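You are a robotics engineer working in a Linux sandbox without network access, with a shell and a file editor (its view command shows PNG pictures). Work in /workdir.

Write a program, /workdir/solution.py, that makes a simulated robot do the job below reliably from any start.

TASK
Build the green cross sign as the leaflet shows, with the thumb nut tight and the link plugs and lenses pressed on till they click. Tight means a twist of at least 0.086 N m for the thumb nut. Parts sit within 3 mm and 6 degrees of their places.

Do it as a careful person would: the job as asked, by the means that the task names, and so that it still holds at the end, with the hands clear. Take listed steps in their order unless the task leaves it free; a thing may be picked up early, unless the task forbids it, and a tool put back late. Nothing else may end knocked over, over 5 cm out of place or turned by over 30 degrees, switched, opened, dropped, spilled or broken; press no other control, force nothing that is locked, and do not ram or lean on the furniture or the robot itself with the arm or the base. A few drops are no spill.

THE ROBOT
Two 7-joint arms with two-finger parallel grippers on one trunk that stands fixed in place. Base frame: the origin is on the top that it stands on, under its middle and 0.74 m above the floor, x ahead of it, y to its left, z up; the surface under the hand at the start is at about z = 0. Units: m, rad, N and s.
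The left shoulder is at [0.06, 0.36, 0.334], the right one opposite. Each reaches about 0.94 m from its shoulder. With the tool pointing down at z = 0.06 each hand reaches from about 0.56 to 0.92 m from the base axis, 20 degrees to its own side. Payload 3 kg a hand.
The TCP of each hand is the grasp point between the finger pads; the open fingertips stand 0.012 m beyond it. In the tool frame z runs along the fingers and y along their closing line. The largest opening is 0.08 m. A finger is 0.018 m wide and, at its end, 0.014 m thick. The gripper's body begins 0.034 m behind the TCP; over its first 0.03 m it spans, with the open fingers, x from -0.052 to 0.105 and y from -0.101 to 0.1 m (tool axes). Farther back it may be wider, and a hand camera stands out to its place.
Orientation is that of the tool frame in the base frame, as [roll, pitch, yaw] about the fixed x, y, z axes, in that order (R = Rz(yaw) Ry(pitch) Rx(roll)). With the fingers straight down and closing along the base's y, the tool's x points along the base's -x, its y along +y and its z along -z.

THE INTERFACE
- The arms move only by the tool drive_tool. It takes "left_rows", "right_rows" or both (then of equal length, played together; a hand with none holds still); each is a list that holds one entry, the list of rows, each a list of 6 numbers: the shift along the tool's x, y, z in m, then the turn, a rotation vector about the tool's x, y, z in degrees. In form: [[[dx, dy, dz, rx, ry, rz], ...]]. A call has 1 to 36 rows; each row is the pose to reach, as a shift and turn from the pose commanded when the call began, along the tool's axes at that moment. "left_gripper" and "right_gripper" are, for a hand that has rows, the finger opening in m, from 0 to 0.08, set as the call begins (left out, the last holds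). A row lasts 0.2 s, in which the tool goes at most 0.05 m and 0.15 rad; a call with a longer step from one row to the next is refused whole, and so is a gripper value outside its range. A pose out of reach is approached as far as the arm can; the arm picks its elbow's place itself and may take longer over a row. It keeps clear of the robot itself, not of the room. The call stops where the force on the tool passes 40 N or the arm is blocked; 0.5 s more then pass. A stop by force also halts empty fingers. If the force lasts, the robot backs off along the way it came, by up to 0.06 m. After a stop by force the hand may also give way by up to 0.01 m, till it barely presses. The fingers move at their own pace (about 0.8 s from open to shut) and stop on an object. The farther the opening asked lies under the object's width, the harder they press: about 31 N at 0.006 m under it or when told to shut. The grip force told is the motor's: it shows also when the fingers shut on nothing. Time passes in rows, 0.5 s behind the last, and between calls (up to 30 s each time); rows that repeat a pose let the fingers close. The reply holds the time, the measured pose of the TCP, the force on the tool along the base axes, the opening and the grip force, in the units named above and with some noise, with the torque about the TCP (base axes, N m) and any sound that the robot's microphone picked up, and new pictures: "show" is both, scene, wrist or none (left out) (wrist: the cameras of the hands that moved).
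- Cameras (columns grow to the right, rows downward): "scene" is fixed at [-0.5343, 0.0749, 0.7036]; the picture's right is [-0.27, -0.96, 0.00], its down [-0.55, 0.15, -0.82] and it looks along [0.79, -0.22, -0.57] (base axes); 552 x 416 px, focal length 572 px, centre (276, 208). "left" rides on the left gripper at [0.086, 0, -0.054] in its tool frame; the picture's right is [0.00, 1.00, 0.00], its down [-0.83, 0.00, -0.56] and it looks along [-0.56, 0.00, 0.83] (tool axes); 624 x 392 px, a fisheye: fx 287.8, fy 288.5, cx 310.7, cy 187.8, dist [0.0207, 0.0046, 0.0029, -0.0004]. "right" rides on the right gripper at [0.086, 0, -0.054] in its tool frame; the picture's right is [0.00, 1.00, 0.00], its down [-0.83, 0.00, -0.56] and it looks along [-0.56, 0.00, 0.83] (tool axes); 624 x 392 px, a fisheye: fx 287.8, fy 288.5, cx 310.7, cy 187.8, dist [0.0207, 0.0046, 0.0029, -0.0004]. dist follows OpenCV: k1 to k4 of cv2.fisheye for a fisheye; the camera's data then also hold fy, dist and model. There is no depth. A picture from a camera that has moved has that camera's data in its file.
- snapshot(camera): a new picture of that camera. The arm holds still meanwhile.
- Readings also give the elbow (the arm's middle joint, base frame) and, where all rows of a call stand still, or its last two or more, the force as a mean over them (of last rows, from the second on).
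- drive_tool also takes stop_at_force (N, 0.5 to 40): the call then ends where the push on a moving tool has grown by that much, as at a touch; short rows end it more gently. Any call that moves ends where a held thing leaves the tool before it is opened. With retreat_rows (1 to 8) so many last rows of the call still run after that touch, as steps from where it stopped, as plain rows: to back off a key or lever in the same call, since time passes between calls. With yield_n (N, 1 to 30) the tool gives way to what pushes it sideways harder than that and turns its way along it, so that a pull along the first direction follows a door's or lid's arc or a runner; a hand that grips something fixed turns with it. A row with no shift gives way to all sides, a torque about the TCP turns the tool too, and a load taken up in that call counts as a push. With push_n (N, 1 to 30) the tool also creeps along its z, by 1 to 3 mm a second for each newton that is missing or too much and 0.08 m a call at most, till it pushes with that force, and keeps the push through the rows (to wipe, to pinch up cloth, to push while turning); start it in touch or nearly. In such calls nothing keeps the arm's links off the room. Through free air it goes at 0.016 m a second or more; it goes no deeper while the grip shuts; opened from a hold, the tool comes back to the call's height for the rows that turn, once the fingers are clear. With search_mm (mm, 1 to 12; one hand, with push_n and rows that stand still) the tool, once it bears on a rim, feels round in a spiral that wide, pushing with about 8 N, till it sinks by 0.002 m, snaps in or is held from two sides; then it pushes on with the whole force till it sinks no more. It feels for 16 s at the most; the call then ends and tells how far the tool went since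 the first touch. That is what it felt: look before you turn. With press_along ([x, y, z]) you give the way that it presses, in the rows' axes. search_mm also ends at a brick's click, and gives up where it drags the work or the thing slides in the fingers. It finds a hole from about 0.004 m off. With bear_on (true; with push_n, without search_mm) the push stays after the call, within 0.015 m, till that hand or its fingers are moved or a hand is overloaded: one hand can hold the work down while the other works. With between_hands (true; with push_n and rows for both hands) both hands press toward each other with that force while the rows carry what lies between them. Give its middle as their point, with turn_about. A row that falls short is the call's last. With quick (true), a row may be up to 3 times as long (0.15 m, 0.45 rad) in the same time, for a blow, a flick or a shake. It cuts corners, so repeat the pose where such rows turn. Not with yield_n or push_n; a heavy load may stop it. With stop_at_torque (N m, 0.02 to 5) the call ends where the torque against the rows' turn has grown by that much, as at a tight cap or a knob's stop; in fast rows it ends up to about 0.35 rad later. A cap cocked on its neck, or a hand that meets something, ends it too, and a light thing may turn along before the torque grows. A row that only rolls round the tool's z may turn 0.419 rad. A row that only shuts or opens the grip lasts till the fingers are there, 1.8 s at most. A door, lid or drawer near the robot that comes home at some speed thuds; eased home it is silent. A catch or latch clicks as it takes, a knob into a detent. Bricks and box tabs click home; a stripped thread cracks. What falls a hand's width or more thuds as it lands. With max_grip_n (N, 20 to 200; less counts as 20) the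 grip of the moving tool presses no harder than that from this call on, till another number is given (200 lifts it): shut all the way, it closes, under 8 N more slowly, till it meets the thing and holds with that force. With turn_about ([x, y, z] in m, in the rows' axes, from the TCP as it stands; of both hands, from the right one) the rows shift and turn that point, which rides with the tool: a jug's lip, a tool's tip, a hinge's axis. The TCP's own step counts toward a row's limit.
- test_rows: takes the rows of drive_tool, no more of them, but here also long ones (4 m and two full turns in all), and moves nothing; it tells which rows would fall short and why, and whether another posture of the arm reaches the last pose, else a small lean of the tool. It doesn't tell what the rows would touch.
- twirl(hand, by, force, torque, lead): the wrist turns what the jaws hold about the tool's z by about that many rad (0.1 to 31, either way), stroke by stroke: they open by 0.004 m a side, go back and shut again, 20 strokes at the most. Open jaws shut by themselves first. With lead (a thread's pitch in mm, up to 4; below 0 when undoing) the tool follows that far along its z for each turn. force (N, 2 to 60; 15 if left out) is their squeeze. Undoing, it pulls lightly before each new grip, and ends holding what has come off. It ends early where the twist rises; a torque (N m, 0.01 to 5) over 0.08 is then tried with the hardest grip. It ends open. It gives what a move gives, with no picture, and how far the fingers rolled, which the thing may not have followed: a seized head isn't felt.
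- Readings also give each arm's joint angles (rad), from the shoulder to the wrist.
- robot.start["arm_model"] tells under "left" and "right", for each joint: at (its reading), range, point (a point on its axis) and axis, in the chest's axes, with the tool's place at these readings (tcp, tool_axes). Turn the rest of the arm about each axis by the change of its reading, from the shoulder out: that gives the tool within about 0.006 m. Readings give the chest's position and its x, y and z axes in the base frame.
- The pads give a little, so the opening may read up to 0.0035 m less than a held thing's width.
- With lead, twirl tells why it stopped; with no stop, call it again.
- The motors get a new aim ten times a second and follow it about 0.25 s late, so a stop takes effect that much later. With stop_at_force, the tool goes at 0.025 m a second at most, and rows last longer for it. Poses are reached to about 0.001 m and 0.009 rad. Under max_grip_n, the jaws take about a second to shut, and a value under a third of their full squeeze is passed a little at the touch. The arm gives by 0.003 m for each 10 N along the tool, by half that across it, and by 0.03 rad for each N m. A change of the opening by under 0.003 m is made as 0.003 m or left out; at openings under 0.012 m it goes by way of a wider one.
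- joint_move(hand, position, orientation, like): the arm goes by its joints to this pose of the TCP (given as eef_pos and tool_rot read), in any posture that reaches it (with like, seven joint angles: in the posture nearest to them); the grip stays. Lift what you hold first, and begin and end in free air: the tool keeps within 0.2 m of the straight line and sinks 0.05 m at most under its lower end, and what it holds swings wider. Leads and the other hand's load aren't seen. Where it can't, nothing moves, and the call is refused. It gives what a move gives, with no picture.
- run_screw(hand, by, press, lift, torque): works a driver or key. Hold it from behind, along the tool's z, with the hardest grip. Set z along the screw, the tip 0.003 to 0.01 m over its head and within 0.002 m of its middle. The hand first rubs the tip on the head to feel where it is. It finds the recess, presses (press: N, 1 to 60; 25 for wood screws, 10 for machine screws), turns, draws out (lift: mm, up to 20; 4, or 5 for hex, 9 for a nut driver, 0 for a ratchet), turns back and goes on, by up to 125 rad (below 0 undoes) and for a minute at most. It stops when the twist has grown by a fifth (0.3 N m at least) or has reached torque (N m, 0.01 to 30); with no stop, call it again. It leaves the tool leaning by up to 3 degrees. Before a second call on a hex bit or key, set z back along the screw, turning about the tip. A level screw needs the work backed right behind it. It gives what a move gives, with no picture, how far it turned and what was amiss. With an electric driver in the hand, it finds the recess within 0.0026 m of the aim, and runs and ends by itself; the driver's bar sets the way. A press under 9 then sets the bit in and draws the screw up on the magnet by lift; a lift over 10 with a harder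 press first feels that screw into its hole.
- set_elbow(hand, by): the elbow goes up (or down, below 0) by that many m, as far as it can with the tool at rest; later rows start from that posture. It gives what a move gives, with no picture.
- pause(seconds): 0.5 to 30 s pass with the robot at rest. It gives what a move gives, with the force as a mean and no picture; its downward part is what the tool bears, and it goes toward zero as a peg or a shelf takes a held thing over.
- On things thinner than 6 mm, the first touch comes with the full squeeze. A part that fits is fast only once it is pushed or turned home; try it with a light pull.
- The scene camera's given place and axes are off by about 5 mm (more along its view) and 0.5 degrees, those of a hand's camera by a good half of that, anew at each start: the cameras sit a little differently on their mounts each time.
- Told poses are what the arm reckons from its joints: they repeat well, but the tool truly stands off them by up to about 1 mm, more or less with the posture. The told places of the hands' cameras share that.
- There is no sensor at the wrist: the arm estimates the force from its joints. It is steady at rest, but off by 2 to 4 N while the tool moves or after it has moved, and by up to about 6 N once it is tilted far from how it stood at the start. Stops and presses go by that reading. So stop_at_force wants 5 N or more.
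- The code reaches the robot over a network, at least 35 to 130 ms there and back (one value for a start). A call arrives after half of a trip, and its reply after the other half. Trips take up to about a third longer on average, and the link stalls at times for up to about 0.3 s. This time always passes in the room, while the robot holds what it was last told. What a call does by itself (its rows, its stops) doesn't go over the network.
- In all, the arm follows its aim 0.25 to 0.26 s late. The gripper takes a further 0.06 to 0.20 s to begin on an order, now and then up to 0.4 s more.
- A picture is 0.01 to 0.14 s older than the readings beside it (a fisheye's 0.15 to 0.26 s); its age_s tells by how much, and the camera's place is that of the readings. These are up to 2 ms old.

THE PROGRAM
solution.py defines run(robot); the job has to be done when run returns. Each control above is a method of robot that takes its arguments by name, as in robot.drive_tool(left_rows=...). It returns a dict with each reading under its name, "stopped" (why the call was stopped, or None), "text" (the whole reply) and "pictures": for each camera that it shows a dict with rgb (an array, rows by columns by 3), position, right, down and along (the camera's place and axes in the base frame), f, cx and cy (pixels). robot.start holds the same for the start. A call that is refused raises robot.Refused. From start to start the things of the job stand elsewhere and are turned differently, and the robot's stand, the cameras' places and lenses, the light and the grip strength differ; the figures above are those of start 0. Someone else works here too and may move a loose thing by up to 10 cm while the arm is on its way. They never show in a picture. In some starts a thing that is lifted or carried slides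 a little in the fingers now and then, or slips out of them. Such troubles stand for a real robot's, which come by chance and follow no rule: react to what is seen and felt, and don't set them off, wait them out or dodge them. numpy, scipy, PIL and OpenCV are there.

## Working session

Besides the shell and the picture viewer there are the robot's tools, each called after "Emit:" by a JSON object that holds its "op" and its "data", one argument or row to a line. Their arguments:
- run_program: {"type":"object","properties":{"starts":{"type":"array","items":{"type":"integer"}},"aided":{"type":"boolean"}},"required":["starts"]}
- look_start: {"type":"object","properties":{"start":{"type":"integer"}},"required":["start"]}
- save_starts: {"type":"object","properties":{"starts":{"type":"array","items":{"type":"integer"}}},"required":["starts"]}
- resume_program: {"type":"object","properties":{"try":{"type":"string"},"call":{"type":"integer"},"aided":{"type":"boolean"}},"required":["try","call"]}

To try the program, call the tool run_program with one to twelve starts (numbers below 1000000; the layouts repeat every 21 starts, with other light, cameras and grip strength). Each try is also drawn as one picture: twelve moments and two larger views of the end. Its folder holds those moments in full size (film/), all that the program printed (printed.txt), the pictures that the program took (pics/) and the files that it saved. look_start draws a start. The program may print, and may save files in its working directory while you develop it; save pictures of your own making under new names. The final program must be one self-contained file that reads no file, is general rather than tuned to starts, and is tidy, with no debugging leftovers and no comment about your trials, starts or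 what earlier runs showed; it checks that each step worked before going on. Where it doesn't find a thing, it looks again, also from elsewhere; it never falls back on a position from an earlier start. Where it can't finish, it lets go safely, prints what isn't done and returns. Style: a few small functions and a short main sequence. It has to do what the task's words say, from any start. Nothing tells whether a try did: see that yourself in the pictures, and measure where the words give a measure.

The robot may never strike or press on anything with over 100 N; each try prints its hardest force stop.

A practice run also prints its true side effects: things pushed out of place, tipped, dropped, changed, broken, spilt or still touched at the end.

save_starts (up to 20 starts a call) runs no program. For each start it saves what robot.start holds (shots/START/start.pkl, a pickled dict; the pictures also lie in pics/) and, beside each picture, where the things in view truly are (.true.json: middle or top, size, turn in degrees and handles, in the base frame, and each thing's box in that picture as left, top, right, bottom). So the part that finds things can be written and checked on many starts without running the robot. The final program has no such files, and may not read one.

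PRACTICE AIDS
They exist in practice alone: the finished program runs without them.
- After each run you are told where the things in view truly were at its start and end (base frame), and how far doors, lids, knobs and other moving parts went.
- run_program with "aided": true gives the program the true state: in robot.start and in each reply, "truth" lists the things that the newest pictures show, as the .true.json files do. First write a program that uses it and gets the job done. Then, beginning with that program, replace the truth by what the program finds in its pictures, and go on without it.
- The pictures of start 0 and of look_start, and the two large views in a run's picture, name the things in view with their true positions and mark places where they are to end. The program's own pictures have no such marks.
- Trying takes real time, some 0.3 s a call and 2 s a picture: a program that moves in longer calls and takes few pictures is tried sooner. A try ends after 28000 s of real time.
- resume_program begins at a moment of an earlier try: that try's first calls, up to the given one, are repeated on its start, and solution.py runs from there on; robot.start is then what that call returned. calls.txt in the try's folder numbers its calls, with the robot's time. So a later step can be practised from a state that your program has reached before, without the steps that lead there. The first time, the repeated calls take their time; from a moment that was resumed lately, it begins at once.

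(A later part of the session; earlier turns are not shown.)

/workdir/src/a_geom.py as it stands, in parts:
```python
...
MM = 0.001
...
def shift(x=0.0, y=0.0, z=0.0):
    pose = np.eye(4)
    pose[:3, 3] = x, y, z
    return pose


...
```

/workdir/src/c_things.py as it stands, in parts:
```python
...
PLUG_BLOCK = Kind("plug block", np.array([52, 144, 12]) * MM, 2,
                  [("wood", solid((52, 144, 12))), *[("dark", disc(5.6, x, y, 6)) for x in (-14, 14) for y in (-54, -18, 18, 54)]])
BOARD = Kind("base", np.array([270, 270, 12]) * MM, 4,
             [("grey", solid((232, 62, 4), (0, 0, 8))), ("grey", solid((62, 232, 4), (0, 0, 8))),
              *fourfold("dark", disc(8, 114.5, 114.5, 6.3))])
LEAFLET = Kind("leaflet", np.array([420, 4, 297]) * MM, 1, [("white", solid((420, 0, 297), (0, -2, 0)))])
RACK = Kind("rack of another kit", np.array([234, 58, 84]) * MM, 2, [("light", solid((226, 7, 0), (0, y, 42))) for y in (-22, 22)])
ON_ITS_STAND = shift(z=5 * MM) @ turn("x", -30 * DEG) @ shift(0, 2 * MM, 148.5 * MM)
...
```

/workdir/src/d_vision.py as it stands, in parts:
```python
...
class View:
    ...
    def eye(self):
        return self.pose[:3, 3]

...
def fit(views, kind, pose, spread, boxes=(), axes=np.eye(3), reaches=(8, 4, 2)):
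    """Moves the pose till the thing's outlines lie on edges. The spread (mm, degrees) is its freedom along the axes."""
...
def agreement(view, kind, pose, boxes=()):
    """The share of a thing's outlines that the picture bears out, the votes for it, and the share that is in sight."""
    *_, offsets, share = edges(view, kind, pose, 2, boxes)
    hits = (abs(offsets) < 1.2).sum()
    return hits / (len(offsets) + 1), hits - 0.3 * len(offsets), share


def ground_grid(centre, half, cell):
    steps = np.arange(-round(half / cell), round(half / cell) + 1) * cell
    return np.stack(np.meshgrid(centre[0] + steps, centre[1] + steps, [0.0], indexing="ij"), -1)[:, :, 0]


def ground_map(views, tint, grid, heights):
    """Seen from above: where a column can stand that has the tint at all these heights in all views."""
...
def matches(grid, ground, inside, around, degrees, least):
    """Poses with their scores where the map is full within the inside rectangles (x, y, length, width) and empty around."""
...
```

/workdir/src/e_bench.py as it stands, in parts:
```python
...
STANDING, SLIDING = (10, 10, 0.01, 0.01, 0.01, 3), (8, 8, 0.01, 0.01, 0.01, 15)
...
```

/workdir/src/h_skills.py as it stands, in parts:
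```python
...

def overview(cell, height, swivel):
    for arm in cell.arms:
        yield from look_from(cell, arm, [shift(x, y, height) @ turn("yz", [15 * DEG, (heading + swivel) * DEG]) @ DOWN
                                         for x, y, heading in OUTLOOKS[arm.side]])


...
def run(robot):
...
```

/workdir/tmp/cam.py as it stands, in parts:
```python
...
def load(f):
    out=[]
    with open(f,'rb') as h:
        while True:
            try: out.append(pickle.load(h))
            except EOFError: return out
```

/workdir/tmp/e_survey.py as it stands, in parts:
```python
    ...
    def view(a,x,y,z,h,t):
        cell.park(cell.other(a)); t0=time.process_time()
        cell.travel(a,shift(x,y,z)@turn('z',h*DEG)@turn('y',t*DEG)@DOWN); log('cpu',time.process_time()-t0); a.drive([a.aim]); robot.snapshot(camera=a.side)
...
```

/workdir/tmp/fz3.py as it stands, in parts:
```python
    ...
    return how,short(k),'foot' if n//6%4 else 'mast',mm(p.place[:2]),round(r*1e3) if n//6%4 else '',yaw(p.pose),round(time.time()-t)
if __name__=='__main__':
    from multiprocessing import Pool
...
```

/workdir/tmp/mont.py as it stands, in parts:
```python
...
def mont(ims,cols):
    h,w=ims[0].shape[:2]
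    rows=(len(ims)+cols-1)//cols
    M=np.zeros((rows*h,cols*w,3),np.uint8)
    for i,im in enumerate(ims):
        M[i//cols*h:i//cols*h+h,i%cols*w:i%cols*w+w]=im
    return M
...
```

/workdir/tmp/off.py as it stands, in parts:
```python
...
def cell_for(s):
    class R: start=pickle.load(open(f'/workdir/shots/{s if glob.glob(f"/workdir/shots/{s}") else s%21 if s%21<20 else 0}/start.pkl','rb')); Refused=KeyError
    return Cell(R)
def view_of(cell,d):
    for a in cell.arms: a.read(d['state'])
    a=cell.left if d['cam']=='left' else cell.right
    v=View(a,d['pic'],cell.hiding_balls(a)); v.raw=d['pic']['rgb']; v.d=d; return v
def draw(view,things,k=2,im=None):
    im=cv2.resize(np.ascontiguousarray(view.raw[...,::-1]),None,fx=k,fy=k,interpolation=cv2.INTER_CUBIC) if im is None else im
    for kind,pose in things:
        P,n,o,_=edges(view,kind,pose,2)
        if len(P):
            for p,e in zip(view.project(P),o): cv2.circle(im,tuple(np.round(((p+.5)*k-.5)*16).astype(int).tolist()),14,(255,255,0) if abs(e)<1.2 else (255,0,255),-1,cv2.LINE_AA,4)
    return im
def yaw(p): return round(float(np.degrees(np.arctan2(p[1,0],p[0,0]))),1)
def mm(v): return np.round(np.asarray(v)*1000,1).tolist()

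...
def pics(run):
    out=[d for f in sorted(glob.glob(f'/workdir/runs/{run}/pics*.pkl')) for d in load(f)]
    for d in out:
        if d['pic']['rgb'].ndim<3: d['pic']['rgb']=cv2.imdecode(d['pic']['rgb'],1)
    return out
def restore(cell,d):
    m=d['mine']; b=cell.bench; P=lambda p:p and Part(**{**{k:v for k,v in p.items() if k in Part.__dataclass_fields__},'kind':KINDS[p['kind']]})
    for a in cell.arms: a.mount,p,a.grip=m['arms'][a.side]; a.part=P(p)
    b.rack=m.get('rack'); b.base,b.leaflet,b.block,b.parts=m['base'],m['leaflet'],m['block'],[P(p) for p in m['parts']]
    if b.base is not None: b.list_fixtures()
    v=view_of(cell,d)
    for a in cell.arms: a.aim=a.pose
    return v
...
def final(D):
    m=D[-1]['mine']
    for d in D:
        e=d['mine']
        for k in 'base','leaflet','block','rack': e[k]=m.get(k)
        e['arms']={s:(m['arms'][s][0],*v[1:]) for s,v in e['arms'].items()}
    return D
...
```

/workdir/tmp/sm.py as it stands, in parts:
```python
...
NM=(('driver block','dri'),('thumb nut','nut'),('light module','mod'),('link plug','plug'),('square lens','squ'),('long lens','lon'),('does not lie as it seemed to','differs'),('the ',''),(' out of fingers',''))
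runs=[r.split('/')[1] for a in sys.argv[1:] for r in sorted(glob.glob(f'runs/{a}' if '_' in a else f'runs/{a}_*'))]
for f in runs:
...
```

```bash
cd /workdir && cat > tmp/x.py <<'E'
from off import *
D=pics('036_start79'); m=D[-1]['mine']
for k in 'base','leaflet','block','rack': print(k,None if m[k] is None else (mm(m[k][:3,3]),yaw(m[k])))
D=final(D); c=cell_for(79); V=[restore(c,d) for d in D[:6]]
T=[(k,m[n]) for k,n in ((BOARD,'base'),(LEAFLET,'leaflet'),(PLUG_BLOCK,'block'),(RACK,'rack')) if m[n] is not None]
cv2.imwrite('tmp/a.png',mont([draw(v,T,.75) for v in V],3))
E
OMP_NUM_THREADS=1 python3 tmp/x.py
```

```text
base ([-151.3, -484.2, 6.0], 4.2)
leaflet ([533.8, 1.3, 132.6], -45.3)
block ([170.7, 72.7, 6.0], 134.8)
rack ([619.7, -439.3, 42.0], -135.1)
```

View /workdir/tmp/a.png

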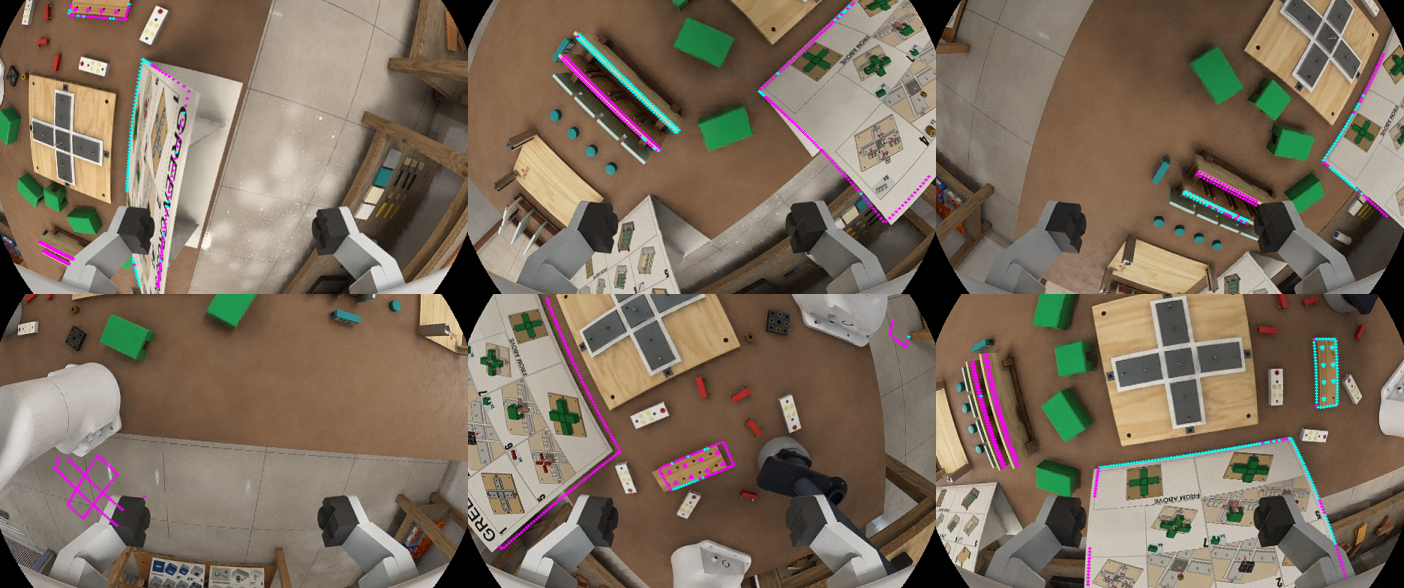

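```bash
cd /workdir && cat > tmp/sv.py <<'E'
from off import *
import off
def one(run):
    D=[d for d in load(f'runs/{run}/pics00.pkl') if 'survey' in d['tag']]
    for d in D: d['pic']['rgb']=cv2.imdecode(d['pic']['rgb'],1)
    c=cell_for(int(run.split('start')[1])); V=[view_of(c,d) for d in D if 'overview' in d['tag']]
    grid = ground_grid((0.42, -0.22), 0.54, 3 * MM); s=f'{run[9:]} {len(V)}+{len(D)-len(V)}'
    anything = ground_map(V, "any", grid, [0.01])
    rims = np.mean([ground_map([view], "light", grid, RACK.size[2:]) for view in V if view.eye[2] > 0.3], 0)
    for kind,lift,*t in ((BOARD,shift(z=6 * MM), ground_map(V, "grey", grid, [0.016]),[(0, 0, 0.232, 0.062), (0, 0, 0.062, 0.232)], (0, 0, 0.27, 0.27), np.arange(0, 90, 3), 0.3),
        (LEAFLET, ON_ITS_STAND, anything,[(0, 0.04, 0.42, 0.08)], (0, 0.0325, 0.46, 0.095), np.arange(-150, -9, 3), 0.4),
        (PLUG_BLOCK, shift(z=6 * MM), anything,[(0, 0, 0.052, 0.144)], (0, 0, 0.072, 0.164), np.arange(0, 180, 5), 0.35),
        (RACK,shift(z=RACK.size[2] / 2), rims,[(0, y, 0.226, 0.009) for y in (-0.022, 0.022)], (0, 0, 0.25, 0.08), np.arange(-180, 0, 1.5), 0.06)):
        R=[]
        for foot,score in matches(grid,*t):
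            p=fit(V,kind,foot@lift,STANDING)
            R.append((score,sum(agreement(v,kind,p)[1] for v in V),sum(agreement(v,kind,fit([v],kind,p,STANDING))[1] for v in V)))
        R=np.array(R+[(0,-999,-999)]*2); i=R[:,2].argmax(); o=np.delete(R,i,0).max(0)
        s+=f' | {R[i,0]*100:.0f}/{o[0]*100:.0f} {R[i,1]:.0f}/{o[1]:.0f} {R[i,2]:.0f}/{o[2]:.0f}'
    return s.replace('/-999','')
if __name__=='__main__':
    from multiprocessing import Pool
    for r in Pool(2).imap(one,[r.split('/')[1] for a in sys.argv[1:] for r in sorted(glob.glob(f'runs/{a}' if '_' in a else f'runs/{a}_*'))]): print(r)
E
OMP_NUM_THREADS=1 python3 tmp/sv.py 031 034 036
```

```text
52 6+4 | 89/72 107/-8 296/-13 | 60/47 138/-20 245/-18 | 48/39 85/-16 114/-16 | 19/8 167/18 297/30
53 6+4 | 90/70 127/-10 293/-9 | 64/47 90/-19 218/-21 | 48/43 46/-14 123/-14 | 18/9 132/-40 300/66
54 6+4 | 84/72 24/-10 232/-10 | 68/53 60/-16 216/-18 | 59/39 47/-13 124/-15 | 17/8 126/-44 310/34
55 6+4 | 91/72 159/-8 290/-7 | 65/47 158/-18 244/-18 | 54/42 89/-11 121/-14 | 22/11 274/25 308/33
56 6+4 | 92/72 147/-9 287/-6 | 66/56 196/-23 219/-21 | 56/40 58/-10 121/1 | 23/11 274/34 317/51
57 6+4 | 85/71 15/-20 289/-18 | 58/47 49/-21 202/-20 | 52/39 27/-16 106/-16 | 21/11 117/20 260/33
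58 6+4 | 92/72 166/-12 287/-5 | 62/52 104/-17 229/-16 | 49/40 113/-15 120/-15 | 19/9 257/29 299/39
59 6+4 | 92/70 159/-7 272/-5 | 65/46 138/-16 230/-16 | 49/42 80/-13 120/-4 | 22/11 99/-28 320/59
60 6+2 | 91/52 108/-16 233/-15 | 61/48 166/-0 283/11 | 57/47 43/-6 155/-5 | 13/7 85/2 268/145
61 6+4 | 83/73 61/-10 284/-10 | 67/47 75/-22 194/-21 | 60/42 -0/-15 121/-13 | 20/9 268/8 294/27
63 6+4 | 91/71 157/-3 291/-4 | 66/53 94/-20 212/-18 | 48/42 67/-9 122/3 | 23/12 146/-16 314/48
64 6+4 | 93/72 302/-5 279/-5 | 63/47 217/-23 251/-22 | 54/43 74/-15 100/-13 | 20/10 156/-2 322/37
65 6+4 | 90/72 153/-2 299/-3 | 62/47 102/-22 261/-22 | 55/44 42/-15 119/-15 | 21/10 283/33 306/46
66 6+4 | 85/73 3/-3 258/-4 | 70/48 106/-19 226/-19 | 59/37 55/-14 124/1 | 14/9 112/-34 312/25
67 6+4 | 83/73 56/-8 268/-11 | 65/47 18/-21 216/-11 | 57/39 8/-16 122/-16 | 19/9 142/-19 275/12
68 6+4 | 93/70 271/-8 300/-9 | 62/51 224/-24 249/-16 | 49/44 106/-16 119/-17 | 23/11 282/33 302/48
69 6+4 | 88/72 89/-5 283/-3 | 71/48 84/-16 241/-15 | 64/38 47/-14 126/-14 | 19/10 116/-20 314/59
70 6+4 | 92/71 178/-1 299/0 | 66/56 132/-19 221/-18 | 52/44 102/-14 130/-15 | 22/11 175/-11 301/44
71 6+4 | 91/72 218/-1 300/-2 | 68/48 178/-18 205/-17 | 48/41 76/-0 108/6 | 23/10 277/30 303/48
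72 6+4 | 89/70 114/-10 277/-8 | 70/50 82/-24 226/-14 | 63/42 51/-14 120/-12 | 14/10 91/-24 307/45
73 6+4 | 93/73 200/-10 295/-4 | 66/47 168/-20 256/-22 | 54/42 93/-15 121/-13 | 22/10 282/28 309/41
78 6+4 | 75/72 93/-11 325/-8 | 68/48 105/-19 223/-19 | 59/43 44/-14 109/13 | 20/9 127/-16 294/32
74 6+4 | 93/72 286/-8 284/-7 | 62/47 197/-21 226/-20 | 48/45 98/-13 119/-14 | 20/10 161/3 303/21
75 6+4 | 90/73 71/-2 227/-3 | 61/51 184/-23 236/-23 | 51/45 55/-15 111/-14 | 12/9 130/-18 313/62
76 6+4 | 92/72 194/-5 299/-6 | 61/47 153/-17 248/-19 | 46/41 67/-16 116/-15 | 21/9 165/18 256/18
77 6+4 | 90/73 231/-7 299/-4 | 61/52 165/-13 250/-8 | 62/43 76/-14 119/-14 | 21/9 274/28 298/33
79 6+0 | 81/70 -42/-8 186/-4 | 67/48 52/-19 214/-20 | 54/40 5/-16 100/-14 | 8/7 40/-21 207/10
80 6+4 | 87/71 12/-5 213/-7 | 65/47 114/-17 200/-20 | 49/38 23/-13 123/-13 | 16/8 136/-35 268/41
81 6+2 | 88/55 33/-23 218/-17 | 66/52 153/-9 233/9 | 57/46 43/-5 157/-6 | 8/8 73/-22 264/43
82 6+4 | 90/69 140/-22 216/-8 | 63/47 7/-23 213/-24 | 59/45 26/-16 101/-16 | 20/10 138/14 311/58
```

```bash
cd /workdir && wc -l src/*.py && cat src/a_geom.py src/b_arm.py src/c_things.py
```

```text
  113 src/a_geom.py
  169 src/b_arm.py
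  137 src/c_things.py
  213 src/d_vision.py
   42 src/dev.py
  230 src/e_bench.py
  146 src/f_cell.py
  232 src/g_plan.py
  433 src/h_skills.py
 1715 total
"""Builds the green cross sign: driver block, thumb nut, light modules, link plugs, lenses.

Poses are 4 x 4 matrices in the base frame, lengths in m and angles in rad, unless a name says otherwise.
"""
import itertools
from contextlib import contextmanager, suppress
from dataclasses import dataclass, replace
from functools import cached_property

import cv2
import numpy as np
from scipy import ndimage
from scipy.sparse.csgraph import dijkstra
from scipy.spatial.distance import cdist
from scipy.spatial.transform import Rotation

MM = 0.001
DEG = np.pi / 180


class Setback(Exception):
    """A step did not work; it may be tried again."""


class Mishap(Setback):
    """A part has got away near this place, and may now lie any way up."""

    def __init__(self, message, kind, place):
        super().__init__(message)
        self.kind, self.place = kind, place


# ---------------------------------------------------------------- geometry

def shift(x=0.0, y=0.0, z=0.0):
    pose = np.eye(4)
    pose[:3, 3] = x, y, z
    return pose


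def turn(axes, angles):
    pose = np.eye(4)
    pose[:3, :3] = Rotation.from_euler(axes, angles).as_matrix()
    return pose


def to_pose(step):
    """The pose of a shift and a rotation vector."""
    pose = shift(*step[:3])
    pose[:3, :3] = Rotation.from_rotvec(step[3:]).as_matrix()
    return pose


def step_between(a, b):
    """The shift and rotation vector from pose a to pose b, in the axes of a."""
    relative = inv(a) @ b
    return np.r_[relative[:3, 3], Rotation.from_matrix(relative[:3, :3]).as_rotvec()]


def near(a, b, distance, angle):
    step = step_between(a, b)
    return norm(step[:3]) < distance and norm(step[3:]) < angle


def apply(pose, points):
    return points @ np.swapaxes(pose[..., :3, :3], -1, -2) + pose[..., None, :3, 3]


def norm(vectors):
    return np.sqrt(np.einsum("...i,...i", vectors, vectors))


def unit(vectors):
    return vectors / (norm(vectors)[..., None] + 1e-12)


def line(a, b, stride=0.03):
    """Evenly spaced poses after a, up to b."""
    step = step_between(a, b)
    count = int(max(norm(step[:3]) / stride, norm(step[3:]) / 0.12)) + 1
    return [a @ to_pose(step * i / count) for i in range(1, count + 1)]


def rod(a, b, radius):
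    """Balls (x, y, z, radius) that fill a capsule."""
    a, b = np.array(a, float), np.array(b, float)
    count = int(np.ceil(norm(b - a) / radius * 1.2)) + 1
    return np.c_[np.linspace(a, b, count), np.full(count, radius)]


def moved(pose, balls):
    centres = apply(pose, balls[:, :3])
    return np.concatenate([centres, np.broadcast_to(balls[:, 3:], centres.shape[:-1] + (1,))], -1)


def gap_to_balls(balls, others):
    batches = np.array_split(balls.reshape(-1, 4), balls.size // 4000 + 1)
    gaps = [(cdist(batch[:, :3], others[:, :3]) - others[:, 3]).min(1) - batch[:, 3] for batch in batches]
    return np.concatenate(gaps).reshape(balls.shape[:-1])


def outside_by(beyond):
    """The signed distance from a shape, given how far a point lies beyond each pair of its faces."""
    return norm(np.maximum(beyond, 0)) + np.minimum(beyond.max(-1), 0)


def gap_to_box(balls, box):
    pose, size = box
    return outside_by(abs(apply(inv(pose), balls[..., :3])) - np.asarray(size) / 2) - balls[..., 3]


inv = np.linalg.inv
DOWN = turn("y", np.pi)


# ---------------------------------------------------------------- the robot

MAST = np.vstack([rod((0, 0, 0.015), (0, 0, 0.03), 0.05), rod((-0.15, -0.05, 0.72), (-0.15, 0.05, 0.72), 0.07),
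                  *[rod((-0.006, y, 0.1), (-0.138, y, 0.7), 0.026) for y in (-0.012, 0.012)],
                  *[rod((-0.08, y, 0.098), (0.058, y, 0.098), 0.018) for y in (-0.015, 0.015)]])
PALM = np.vstack([rod((0, -0.072, -0.069), (0, 0.072, -0.069), 0.033),
                  *[rod((x, -0.087, -0.048), (x, 0.087, -0.048), 0.015) for x in (-0.006, 0.006)],
                  rod((0, -0.065, -0.125), (0, 0.065, -0.125), 0.026),
                  rod((-0.033, 0, -0.07), (-0.033, 0, -0.06), 0.024),
                  rod((0.04, 0, -0.085), (0.093, 0, -0.069), 0.021)])
FINGER = np.vstack([*[rod((-0.006, y, z), (0.006, y, z), 0.0035) for y in (0.0035, 0.011) for z in (0.0085, 0.003, -0.003)],
                    *[rod((-0.005, y, z), (0.005, y, z), 0.0065) for y, z in ((0.009, -0.009), (0.015, -0.016), (0.021, -0.023), (0.021, -0.031))],
                    list(itertools.product((-0.008, 0.008), (0.001, 0.013), (0.011, 0.003), [0.001]))])


def hand_balls(opening, kind=None, grip=None):
    """The hand, and with a kind also the part that it holds; the grip is that part's pose in the tool frame."""
    finger = FINGER + [0, opening / 2, 0, 0]
    balls = [PALM, finger, finger * [1, -1, 1, 1]]
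    if kind:
        x, y, _ = kind.size / 2 - (radius := kind.size[2] / 2) * 0.8
        balls += [moved(grip, rod((-x, side, 0), (x, side, 0), radius)) for side in (-y, y)]
    return np.vstack(balls)


class Arm:
    """One arm: its kinematics, its latest readings and its controls."""

    def __init__(self, robot, side):
        self.robot, self.side = robot, side
        model, chest = robot.start["arm_model"][side], np.array(robot.start["chest position"])
        self.zero, self.limits = np.array(model["at"]), np.array(model["range"])
        self.points, self.axes = model["point"] + chest, unit(np.array(model["axis"]))
        self.tool = shift(*(model["tcp"] + chest))
        self.tool[:3, :3] = Rotation.from_matrix(np.transpose(model["tool_axes"])).as_matrix()
        self.shapes = self.link_shapes()
        self.mount, self.part, self.grip, self.clicked = np.eye(4), None, None, False
        self.read(robot.start)
        self.aim = self.pose

    def link_shapes(self):
        """Balls for the foot and the six links before the hand, in the posture of the arm model."""
        shoulder, _, upper, elbow, wrist, _, flange = self.points
        up, rise, out = np.array([0, 0, 1.0]), unit(upper - shoulder), self.tool[:3, 2]
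        fore = self.axes[4] * np.sign(self.axes[4] @ (wrist - elbow))
        a2, a4, a6 = self.axes[1::2]
        rods = [[(shoulder - 0.32 * up, shoulder - 0.32 * up - [0.08, 0, 0], 0.075),
                 *[(shoulder - [0, side * 0.078, 0.33], shoulder - [0.13, side * 0.055, 0.33], 0.019) for side in (-1, 1)],
                 (shoulder - 0.26 * up, shoulder - 0.27 * up - [0.06, 0, 0], 0.069),
                 (shoulder - 0.22 * up, shoulder - 0.14 * up, 0.06)],
                [(shoulder - 0.1 * up - 0.03 * a2, shoulder - 0.07 * a2, 0.06),
                 (shoulder - 0.03 * a2, shoulder + 0.03 * a2, 0.06)],
                [(shoulder + 0.07 * a2, shoulder + 0.1 * rise + 0.03 * a2, 0.06),
                 (shoulder + 0.14 * rise, shoulder + 0.23 * rise, 0.06)],
                [(upper - 0.06 * rise + 0.02 * a4, elbow + 0.06 * a4, 0.055),
                 (elbow - 0.02 * a4, elbow + 0.02 * a4, 0.055)],
                [(elbow - 0.06 * a4, wrist - 0.3 * fore - 0.01 * a4, 0.055),
                 (wrist - 0.27 * fore, wrist - 0.21 * fore, 0.056)],
                [(wrist - 0.2 * fore - 0.03 * a6, wrist - 0.13 * fore - 0.08 * a6, 0.04),
                 (wrist - 0.1 * fore - 0.085 * a6, wrist - 0.09 * a6, 0.037), (wrist - 0.08 * a6, wrist, 0.05)],
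                [(flange - 0.035 * out, flange - 0.15 * out, 0.048)]]
        return [np.vstack([rod(*r) for r in link]) for link in rods]

    def links(self, postures):
        """How the foot and each link have moved from the arm model, for each posture."""
        turns = Rotation.from_rotvec(((postures - self.zero)[..., None] * self.axes).reshape(-1, 3))
        turns = turns.as_matrix().reshape(-1, 7, 3, 3)
        frames = np.tile(np.eye(4), (len(turns), 8, 1, 1))
        frames[:, 1:, :3, :3] = turns
        frames[:, 1:, :3, 3] = self.points - (turns @ self.points[..., None])[..., 0]
        for i in range(1, 8):
            frames[:, i] = frames[:, i - 1] @ frames[:, i]
        return frames

    def balls(self, postures, hand=None):
        """For the foot, each link and the hand: its balls in each posture."""
        frames = self.links(postures)
        hand = hand_balls(self.width, self.part and self.part.kind, self.grip) if hand is None else hand
        return [moved(frames[:, i], shape) for i, shape in enumerate(self.shapes + [moved(self.tool, hand)])]

    def jacobian(self, postures):
        frames = self.links(postures)
        tool = frames[:, 7] @ self.tool
        axes = (frames[:, 1:, :3, :3] @ self.axes[..., None])[..., 0]
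        points = (frames[:, 1:, :3, :3] @ self.points[..., None])[..., 0] + frames[:, 1:, :3, 3]
        return tool, np.concatenate([np.cross(axes, tool[:, None, :3, 3] - points), 0.3 * axes], 2)

    def solve(self, pose, postures):
        """The postures next to the given ones that put the tool at the pose, and which of them get there."""
        for attempt in range(25):
            tool, slopes = self.jacobian(postures)
            twist = Rotation.from_matrix(pose[..., :3, :3] @ np.swapaxes(tool[:, :3, :3], 1, 2)).as_rotvec()
            error = np.c_[pose[..., :3, 3] - tool[:, :3, 3], 0.3 * twist]
            if abs(error).max() < 1e-4 or attempt > 12 and (norm(error) < 1e-4).sum() > 5:
                break
            damped = np.swapaxes(slopes, 1, 2) @ slopes + 1e-4 * np.eye(6)
            change = (slopes @ np.linalg.solve(damped, error[..., None]))[..., 0]
            change /= np.maximum(1, abs(change).max(1, keepdims=True) / 0.4)
            postures = np.clip(postures + change, *self.limits.T)
        return postures, norm(error) < 0.5 * MM

    def seeds(self, pose):
        """Postures of many kinds from which to solve for the pose."""
        way = pose[:3, 3] - 0.2 * pose[:3, 2] - self.points[0]
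        bearing = np.arctan2(way[1], way[0]) * self.axes[0, 2]
        return np.array([[bearing + swing, 0.4, -swing, 2.3, roll, 0.7, spin] for swing in (-1.3, -0.6, 0, 0.6, 1.3)
                         for roll in (-1.5, 0, 1.5) for spin in (-2.7, -0.8, 1.1)])

    def read(self, reply):
        self.pose = shift(*reply[f"{self.side}_eef_pos"]) @ turn("xyz", reply[f"{self.side}_tool_rot"])
        self.posture = np.array(reply[f"{self.side}_joint angles"])
        self.width = reply[f"{self.side}_width"]
        self.clicked |= any(sound in str(reply.get("heard")) for sound in ("snap", "click"))
        return reply

    def rows(self, poses):
        rows = [step_between(self.aim, pose) / [1, 1, 1, DEG, DEG, DEG] for pose in poses]
        return {f"{self.side}_rows": [np.array(rows).tolist()]}

    def drive(self, poses, opening=None, **options):
        if opening is not None:
            options[f"{self.side}_gripper"] = float(np.clip(opening, 0, 0.08))
        reply = self.read(self.robot.drive_tool(**self.rows(poses), **options))
        on_course = norm(self.pose[:3, 3] - poses[-1][:3, 3]) < 2 * MM
        self.aim = poses[-1] if on_course and not reply["stopped"] and "push_n" not in options else self.pose
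        self.check_load(reply)
        return reply

    def move(self, pose, stride=0.02):
        for _ in range(2):
            if self.drive(line(self.aim, pose, stride))["stopped"] or near(self.pose, pose, 3 * MM, 2 * DEG):
                break
        if not near(self.pose, pose, 6 * MM, 3 * DEG):
            raise Setback(f"the {self.side} hand did not get to {pose[:3, 3].round(2)}")

    def set_fingers(self, opening):
        self.drive([self.aim], opening)

    def joint_move(self, pose, posture):
        """Tells whether the robot took the order."""
        with suppress(self.robot.Refused):
            angles = Rotation.from_matrix(pose[:3, :3]).as_euler("xyz")
            reply = self.read(self.robot.joint_move(hand=self.side, position=pose[:3, 3].tolist(),
                                                    orientation=angles.tolist(), like=posture.tolist()))
            self.aim = self.pose if reply["stopped"] else pose
            self.check_load(reply)
            return True

    def swing(self, start, goal):
        """Goes from one posture to another and tells if it got there.

        It goes in pieces that are nearly straight, since for a wide arc the robot picks a way of its own.
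        """
        first, middle, pose = self.jacobian(np.linspace(start, goal, 3))[0]
        if norm((first + pose - 2 * middle)[:3, 3]) > 0.06 or not self.joint_move(pose, goal):
            if abs(goal - start).max() > 0.3:
                return self.swing(start, (start + goal) / 2) and self.swing((start + goal) / 2, goal)
            poses = line(self.aim, pose, 0.02)
            if "fall short" not in self.robot.test_rows(**self.rows(poses))["text"]:
                self.drive(poses)
        return near(self.pose, pose, 6 * MM, 3 * DEG) and abs(self.posture - goal).max() < 0.4

    def check_load(self, reply):
        if self.part and (self.width < 8 * MM or "left the tool" in str(reply["stopped"])):
            lost, self.part = self.part, None
            self.set_fingers(self.width + 0.01)
            raise Mishap(f"a {lost.kind.name} slipped out of the fingers", lost.kind, self.pose[:3, 3])


# ---------------------------------------------------------------- the things

AFAR = 0.6
LATTICE = np.stack(np.meshgrid(*[np.linspace(-0.5, 0.5, 15)] * 3), -1).reshape(-1, 3)


def solid(size, centre=(0, 0, 0)):
    """The corners of a cuboid that is given in mm."""
    return np.unique(np.array(list(itertools.product((-0.5, 0.5), repeat=3))) * size + centre, axis=0) * MM


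def rounded(size, radius):
    """Points round a cuboid with rounded edges that is given in mm."""
    ball = unit(np.array(list(itertools.product((-1, 0, 1), repeat=3)))) * radius * MM
    return (solid(np.array(size) - 2 * radius)[:, None] + ball).reshape(-1, 3)


def disc(diameter, x, y, *heights):
    """Points round a level disc or an upright cylinder that is given in mm."""
    return np.array([(x + diameter / 2 * np.cos(a), y + diameter / 2 * np.sin(a), z)
                     for a in np.arange(16) * np.pi / 8 for z in heights]) * MM


def quarter_turns(count=4):
    return [turn("z", 2 * np.pi * i / count) for i in range(count)]


def fourfold(tint, points):
    return [(tint, apply(quarter, points)) for quarter in quarter_turns()]


def lens_body(length):
    return [("green", np.vstack([solid((length, 54, 39.5), (0, 0, -1.25)), solid((length - 5, 49, 0), (0, 0, 21))])),
            ("dark", solid((length - 4, 50, 0), (0, 0, -21))), (None, solid((length - 4, 50, 0), (0, 0, 18)))]


@dataclass(eq=False)
class Kind:
    """A kind of thing, about its middle: z is up and x points away from the stud once it is fitted."""
    name: str
    size: np.ndarray
    symmetry: int
    shapes: list

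    @property
    def tint(self):
        """The tint of all its faces."""
        return self.shapes[0][0] or "grey"

    @property
    def mark(self):
        """The tint of its lit face."""
        return self.shapes[0][0] or "white"

    @cached_property
    def body(self):
        """Points that fill the thing."""
        lattice = LATTICE[norm(LATTICE[:, :2]) < 0.51] if self is NUT else LATTICE
        return np.vstack([apply(box, lattice * size) for box, size in Part(self, np.eye(4)).boxes])


@dataclass(eq=False)
class Part:
    """A thing of the kit. Its lead is how many more votes it has for this way round than for any other."""
    kind: Kind
    pose: np.ndarray
    match: float = 1.0
    seen_from: float = AFAR
    lead: float = 0.0
    tumbled: bool = False
    fitted: bool = False
    misfits: int = 0

    @property
    def place(self):
        return self.pose[:3, 3]

    @property
    def credit(self):
        return 2 * self.fitted + self.tumbled + self.match

    @property
    def doubtful(self):
        """Whether a close picture leaves in doubt that it is there, or where its pins are."""
        return not self.tumbled and (self.match < 0.6 or self.kind is PLUG and self.lead < 12)

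    @property
    def boxes(self):
        pins = [(self.pose @ shift(x, 0, -9.5 * MM), (4 * MM, 4 * MM, 9 * MM)) for x in (-14 * MM, 14 * MM)]
        return [(self.pose, self.kind.size)] + pins * (self.kind is PLUG)

    def with_lead(self, lead):
        """A module is doubted unless its marks tell which way round it lies: much else is white and oblong."""
        return replace(self, lead=lead, match=self.match * (ramp(lead, -8, 8) if self.kind is MODULE else 1))

    def turned_like(self, model):
        """Of the poses in which the part looks the same, the one next to the model."""
        twins = [self.pose @ same for same in quarter_turns(self.kind.symmetry)]
        return min(twins, key=lambda twin: norm(step_between(model, twin)[3:]))

    def lies_at(self, pose):
        return near(self.turned_like(pose), pose, 8 * MM, 15 * DEG)


DRIVER = Kind("driver block", np.array([40, 40, 12]) * MM, 4,
              [("black", solid((40, 40, 12))), *fourfold("brass", disc(8.4, 14.5, 0, 6)),
               *[shape for z in (-6, 6) for shape in [(None, solid((40, 40, 0), (0, 0, z))), ("dark", disc(6.8, 0, 0, z)),
                                                      *fourfold("dark", disc(4.6, 13.5, 13.5, z))]]])
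NUT = Kind("thumb nut", np.array([16, 16, 14]) * MM, 72,
           [("brass", disc(16, 0, 0, -7, 7)), *[("dark", disc(6.4, 0, 0, z)) for z in (-7, 7)]])
MODULE = Kind("light module", np.array([70, 26, 12]) * MM, 1,
              [(None, solid((70, 26, 12))), *[(None, solid((70, 26, 0), (0, 0, z))) for z in (-6, 6)],
               ("red", disc(10.4, -28, 0, 6.3)), *[("dark", disc(5.6, x, 0, z)) for x in (-11, 27) for z in (-6, 6)],
               *[("yellow", disc(9, x, y, 6.3)) for x in (-0.5, 16.3) for y in (-6.2, 6.2)]])
PLUG = Kind("link plug", np.array([37, 12, 10]) * MM, 2,
            [("red", rounded((37, 12, 10), 0.8)),
             *[(None, np.vstack([disc(3.8, x, 0, -6, -11), disc(2, x, 0, -13.3)])) for x in (-14, 14)]])
SQUARE_LENS = Kind("square lens", np.array([54, 54, 42]) * MM, 4,
                   [*lens_body(54), *fourfold("gap", solid((0, 18, 31), (-27, 0, -5.5)))])
LONG_LENS = Kind("long lens", np.array([84, 54, 42]) * MM, 1, [*lens_body(84), ("gap", solid((0, 18, 31), (-42, 0, -5.5)))])
PLUG_BLOCK = Kind("plug block", np.array([52, 144, 12]) * MM, 2,
                  [("wood", solid((52, 144, 12))), *[("dark", disc(5.6, x, y, 6)) for x in (-14, 14) for y in (-54, -18, 18, 54)]])
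BOARD = Kind("base", np.array([270, 270, 12]) * MM, 4,
             [("grey", solid((232, 62, 4), (0, 0, 8))), ("grey", solid((62, 232, 4), (0, 0, 8))),
              *fourfold("dark", disc(8, 114.5, 114.5, 6.3))])
LEAFLET = Kind("leaflet", np.array([420, 4, 297]) * MM, 1, [("white", solid((420, 0, 297), (0, -2, 0)))])
RACK = Kind("rack of another kit", np.array([234, 58, 84]) * MM, 2, [("light", solid((226, 7, 0), (0, y, 42))) for y in (-22, 22)])
ON_ITS_STAND = shift(z=5 * MM) @ turn("x", -30 * DEG) @ shift(0, 2 * MM, 148.5 * MM)
KIT = {DRIVER: 1, NUT: 1, MODULE: 4, PLUG: 4, SQUARE_LENS: 1, LONG_LENS: 4}
NUT_PITCH, NUT_TWIST = 1 * MM, 0.13
CLICKING = PLUG, SQUARE_LENS, LONG_LENS
SEATS = {DRIVER: (0, 22), NUT: (0, 35), MODULE: (70.5, 22), PLUG: (29, 34), SQUARE_LENS: (0, 32), LONG_LENS: (70.5, 32)}
FLIPS_FROM_END_SIDE_BACK = {DRIVER: (1, 1, 2), NUT: (1, 1, 2), MODULE: (2, 1, 2), PLUG: (1, 0, 1),
                            SQUARE_LENS: (1, 1, 2), LONG_LENS: (1, 2, 2)}
CUBE_TURNS = [to_pose(np.r_[0, 0, 0, vector]).round() for vector in Rotation.create_group("O").as_rotvec()]
```

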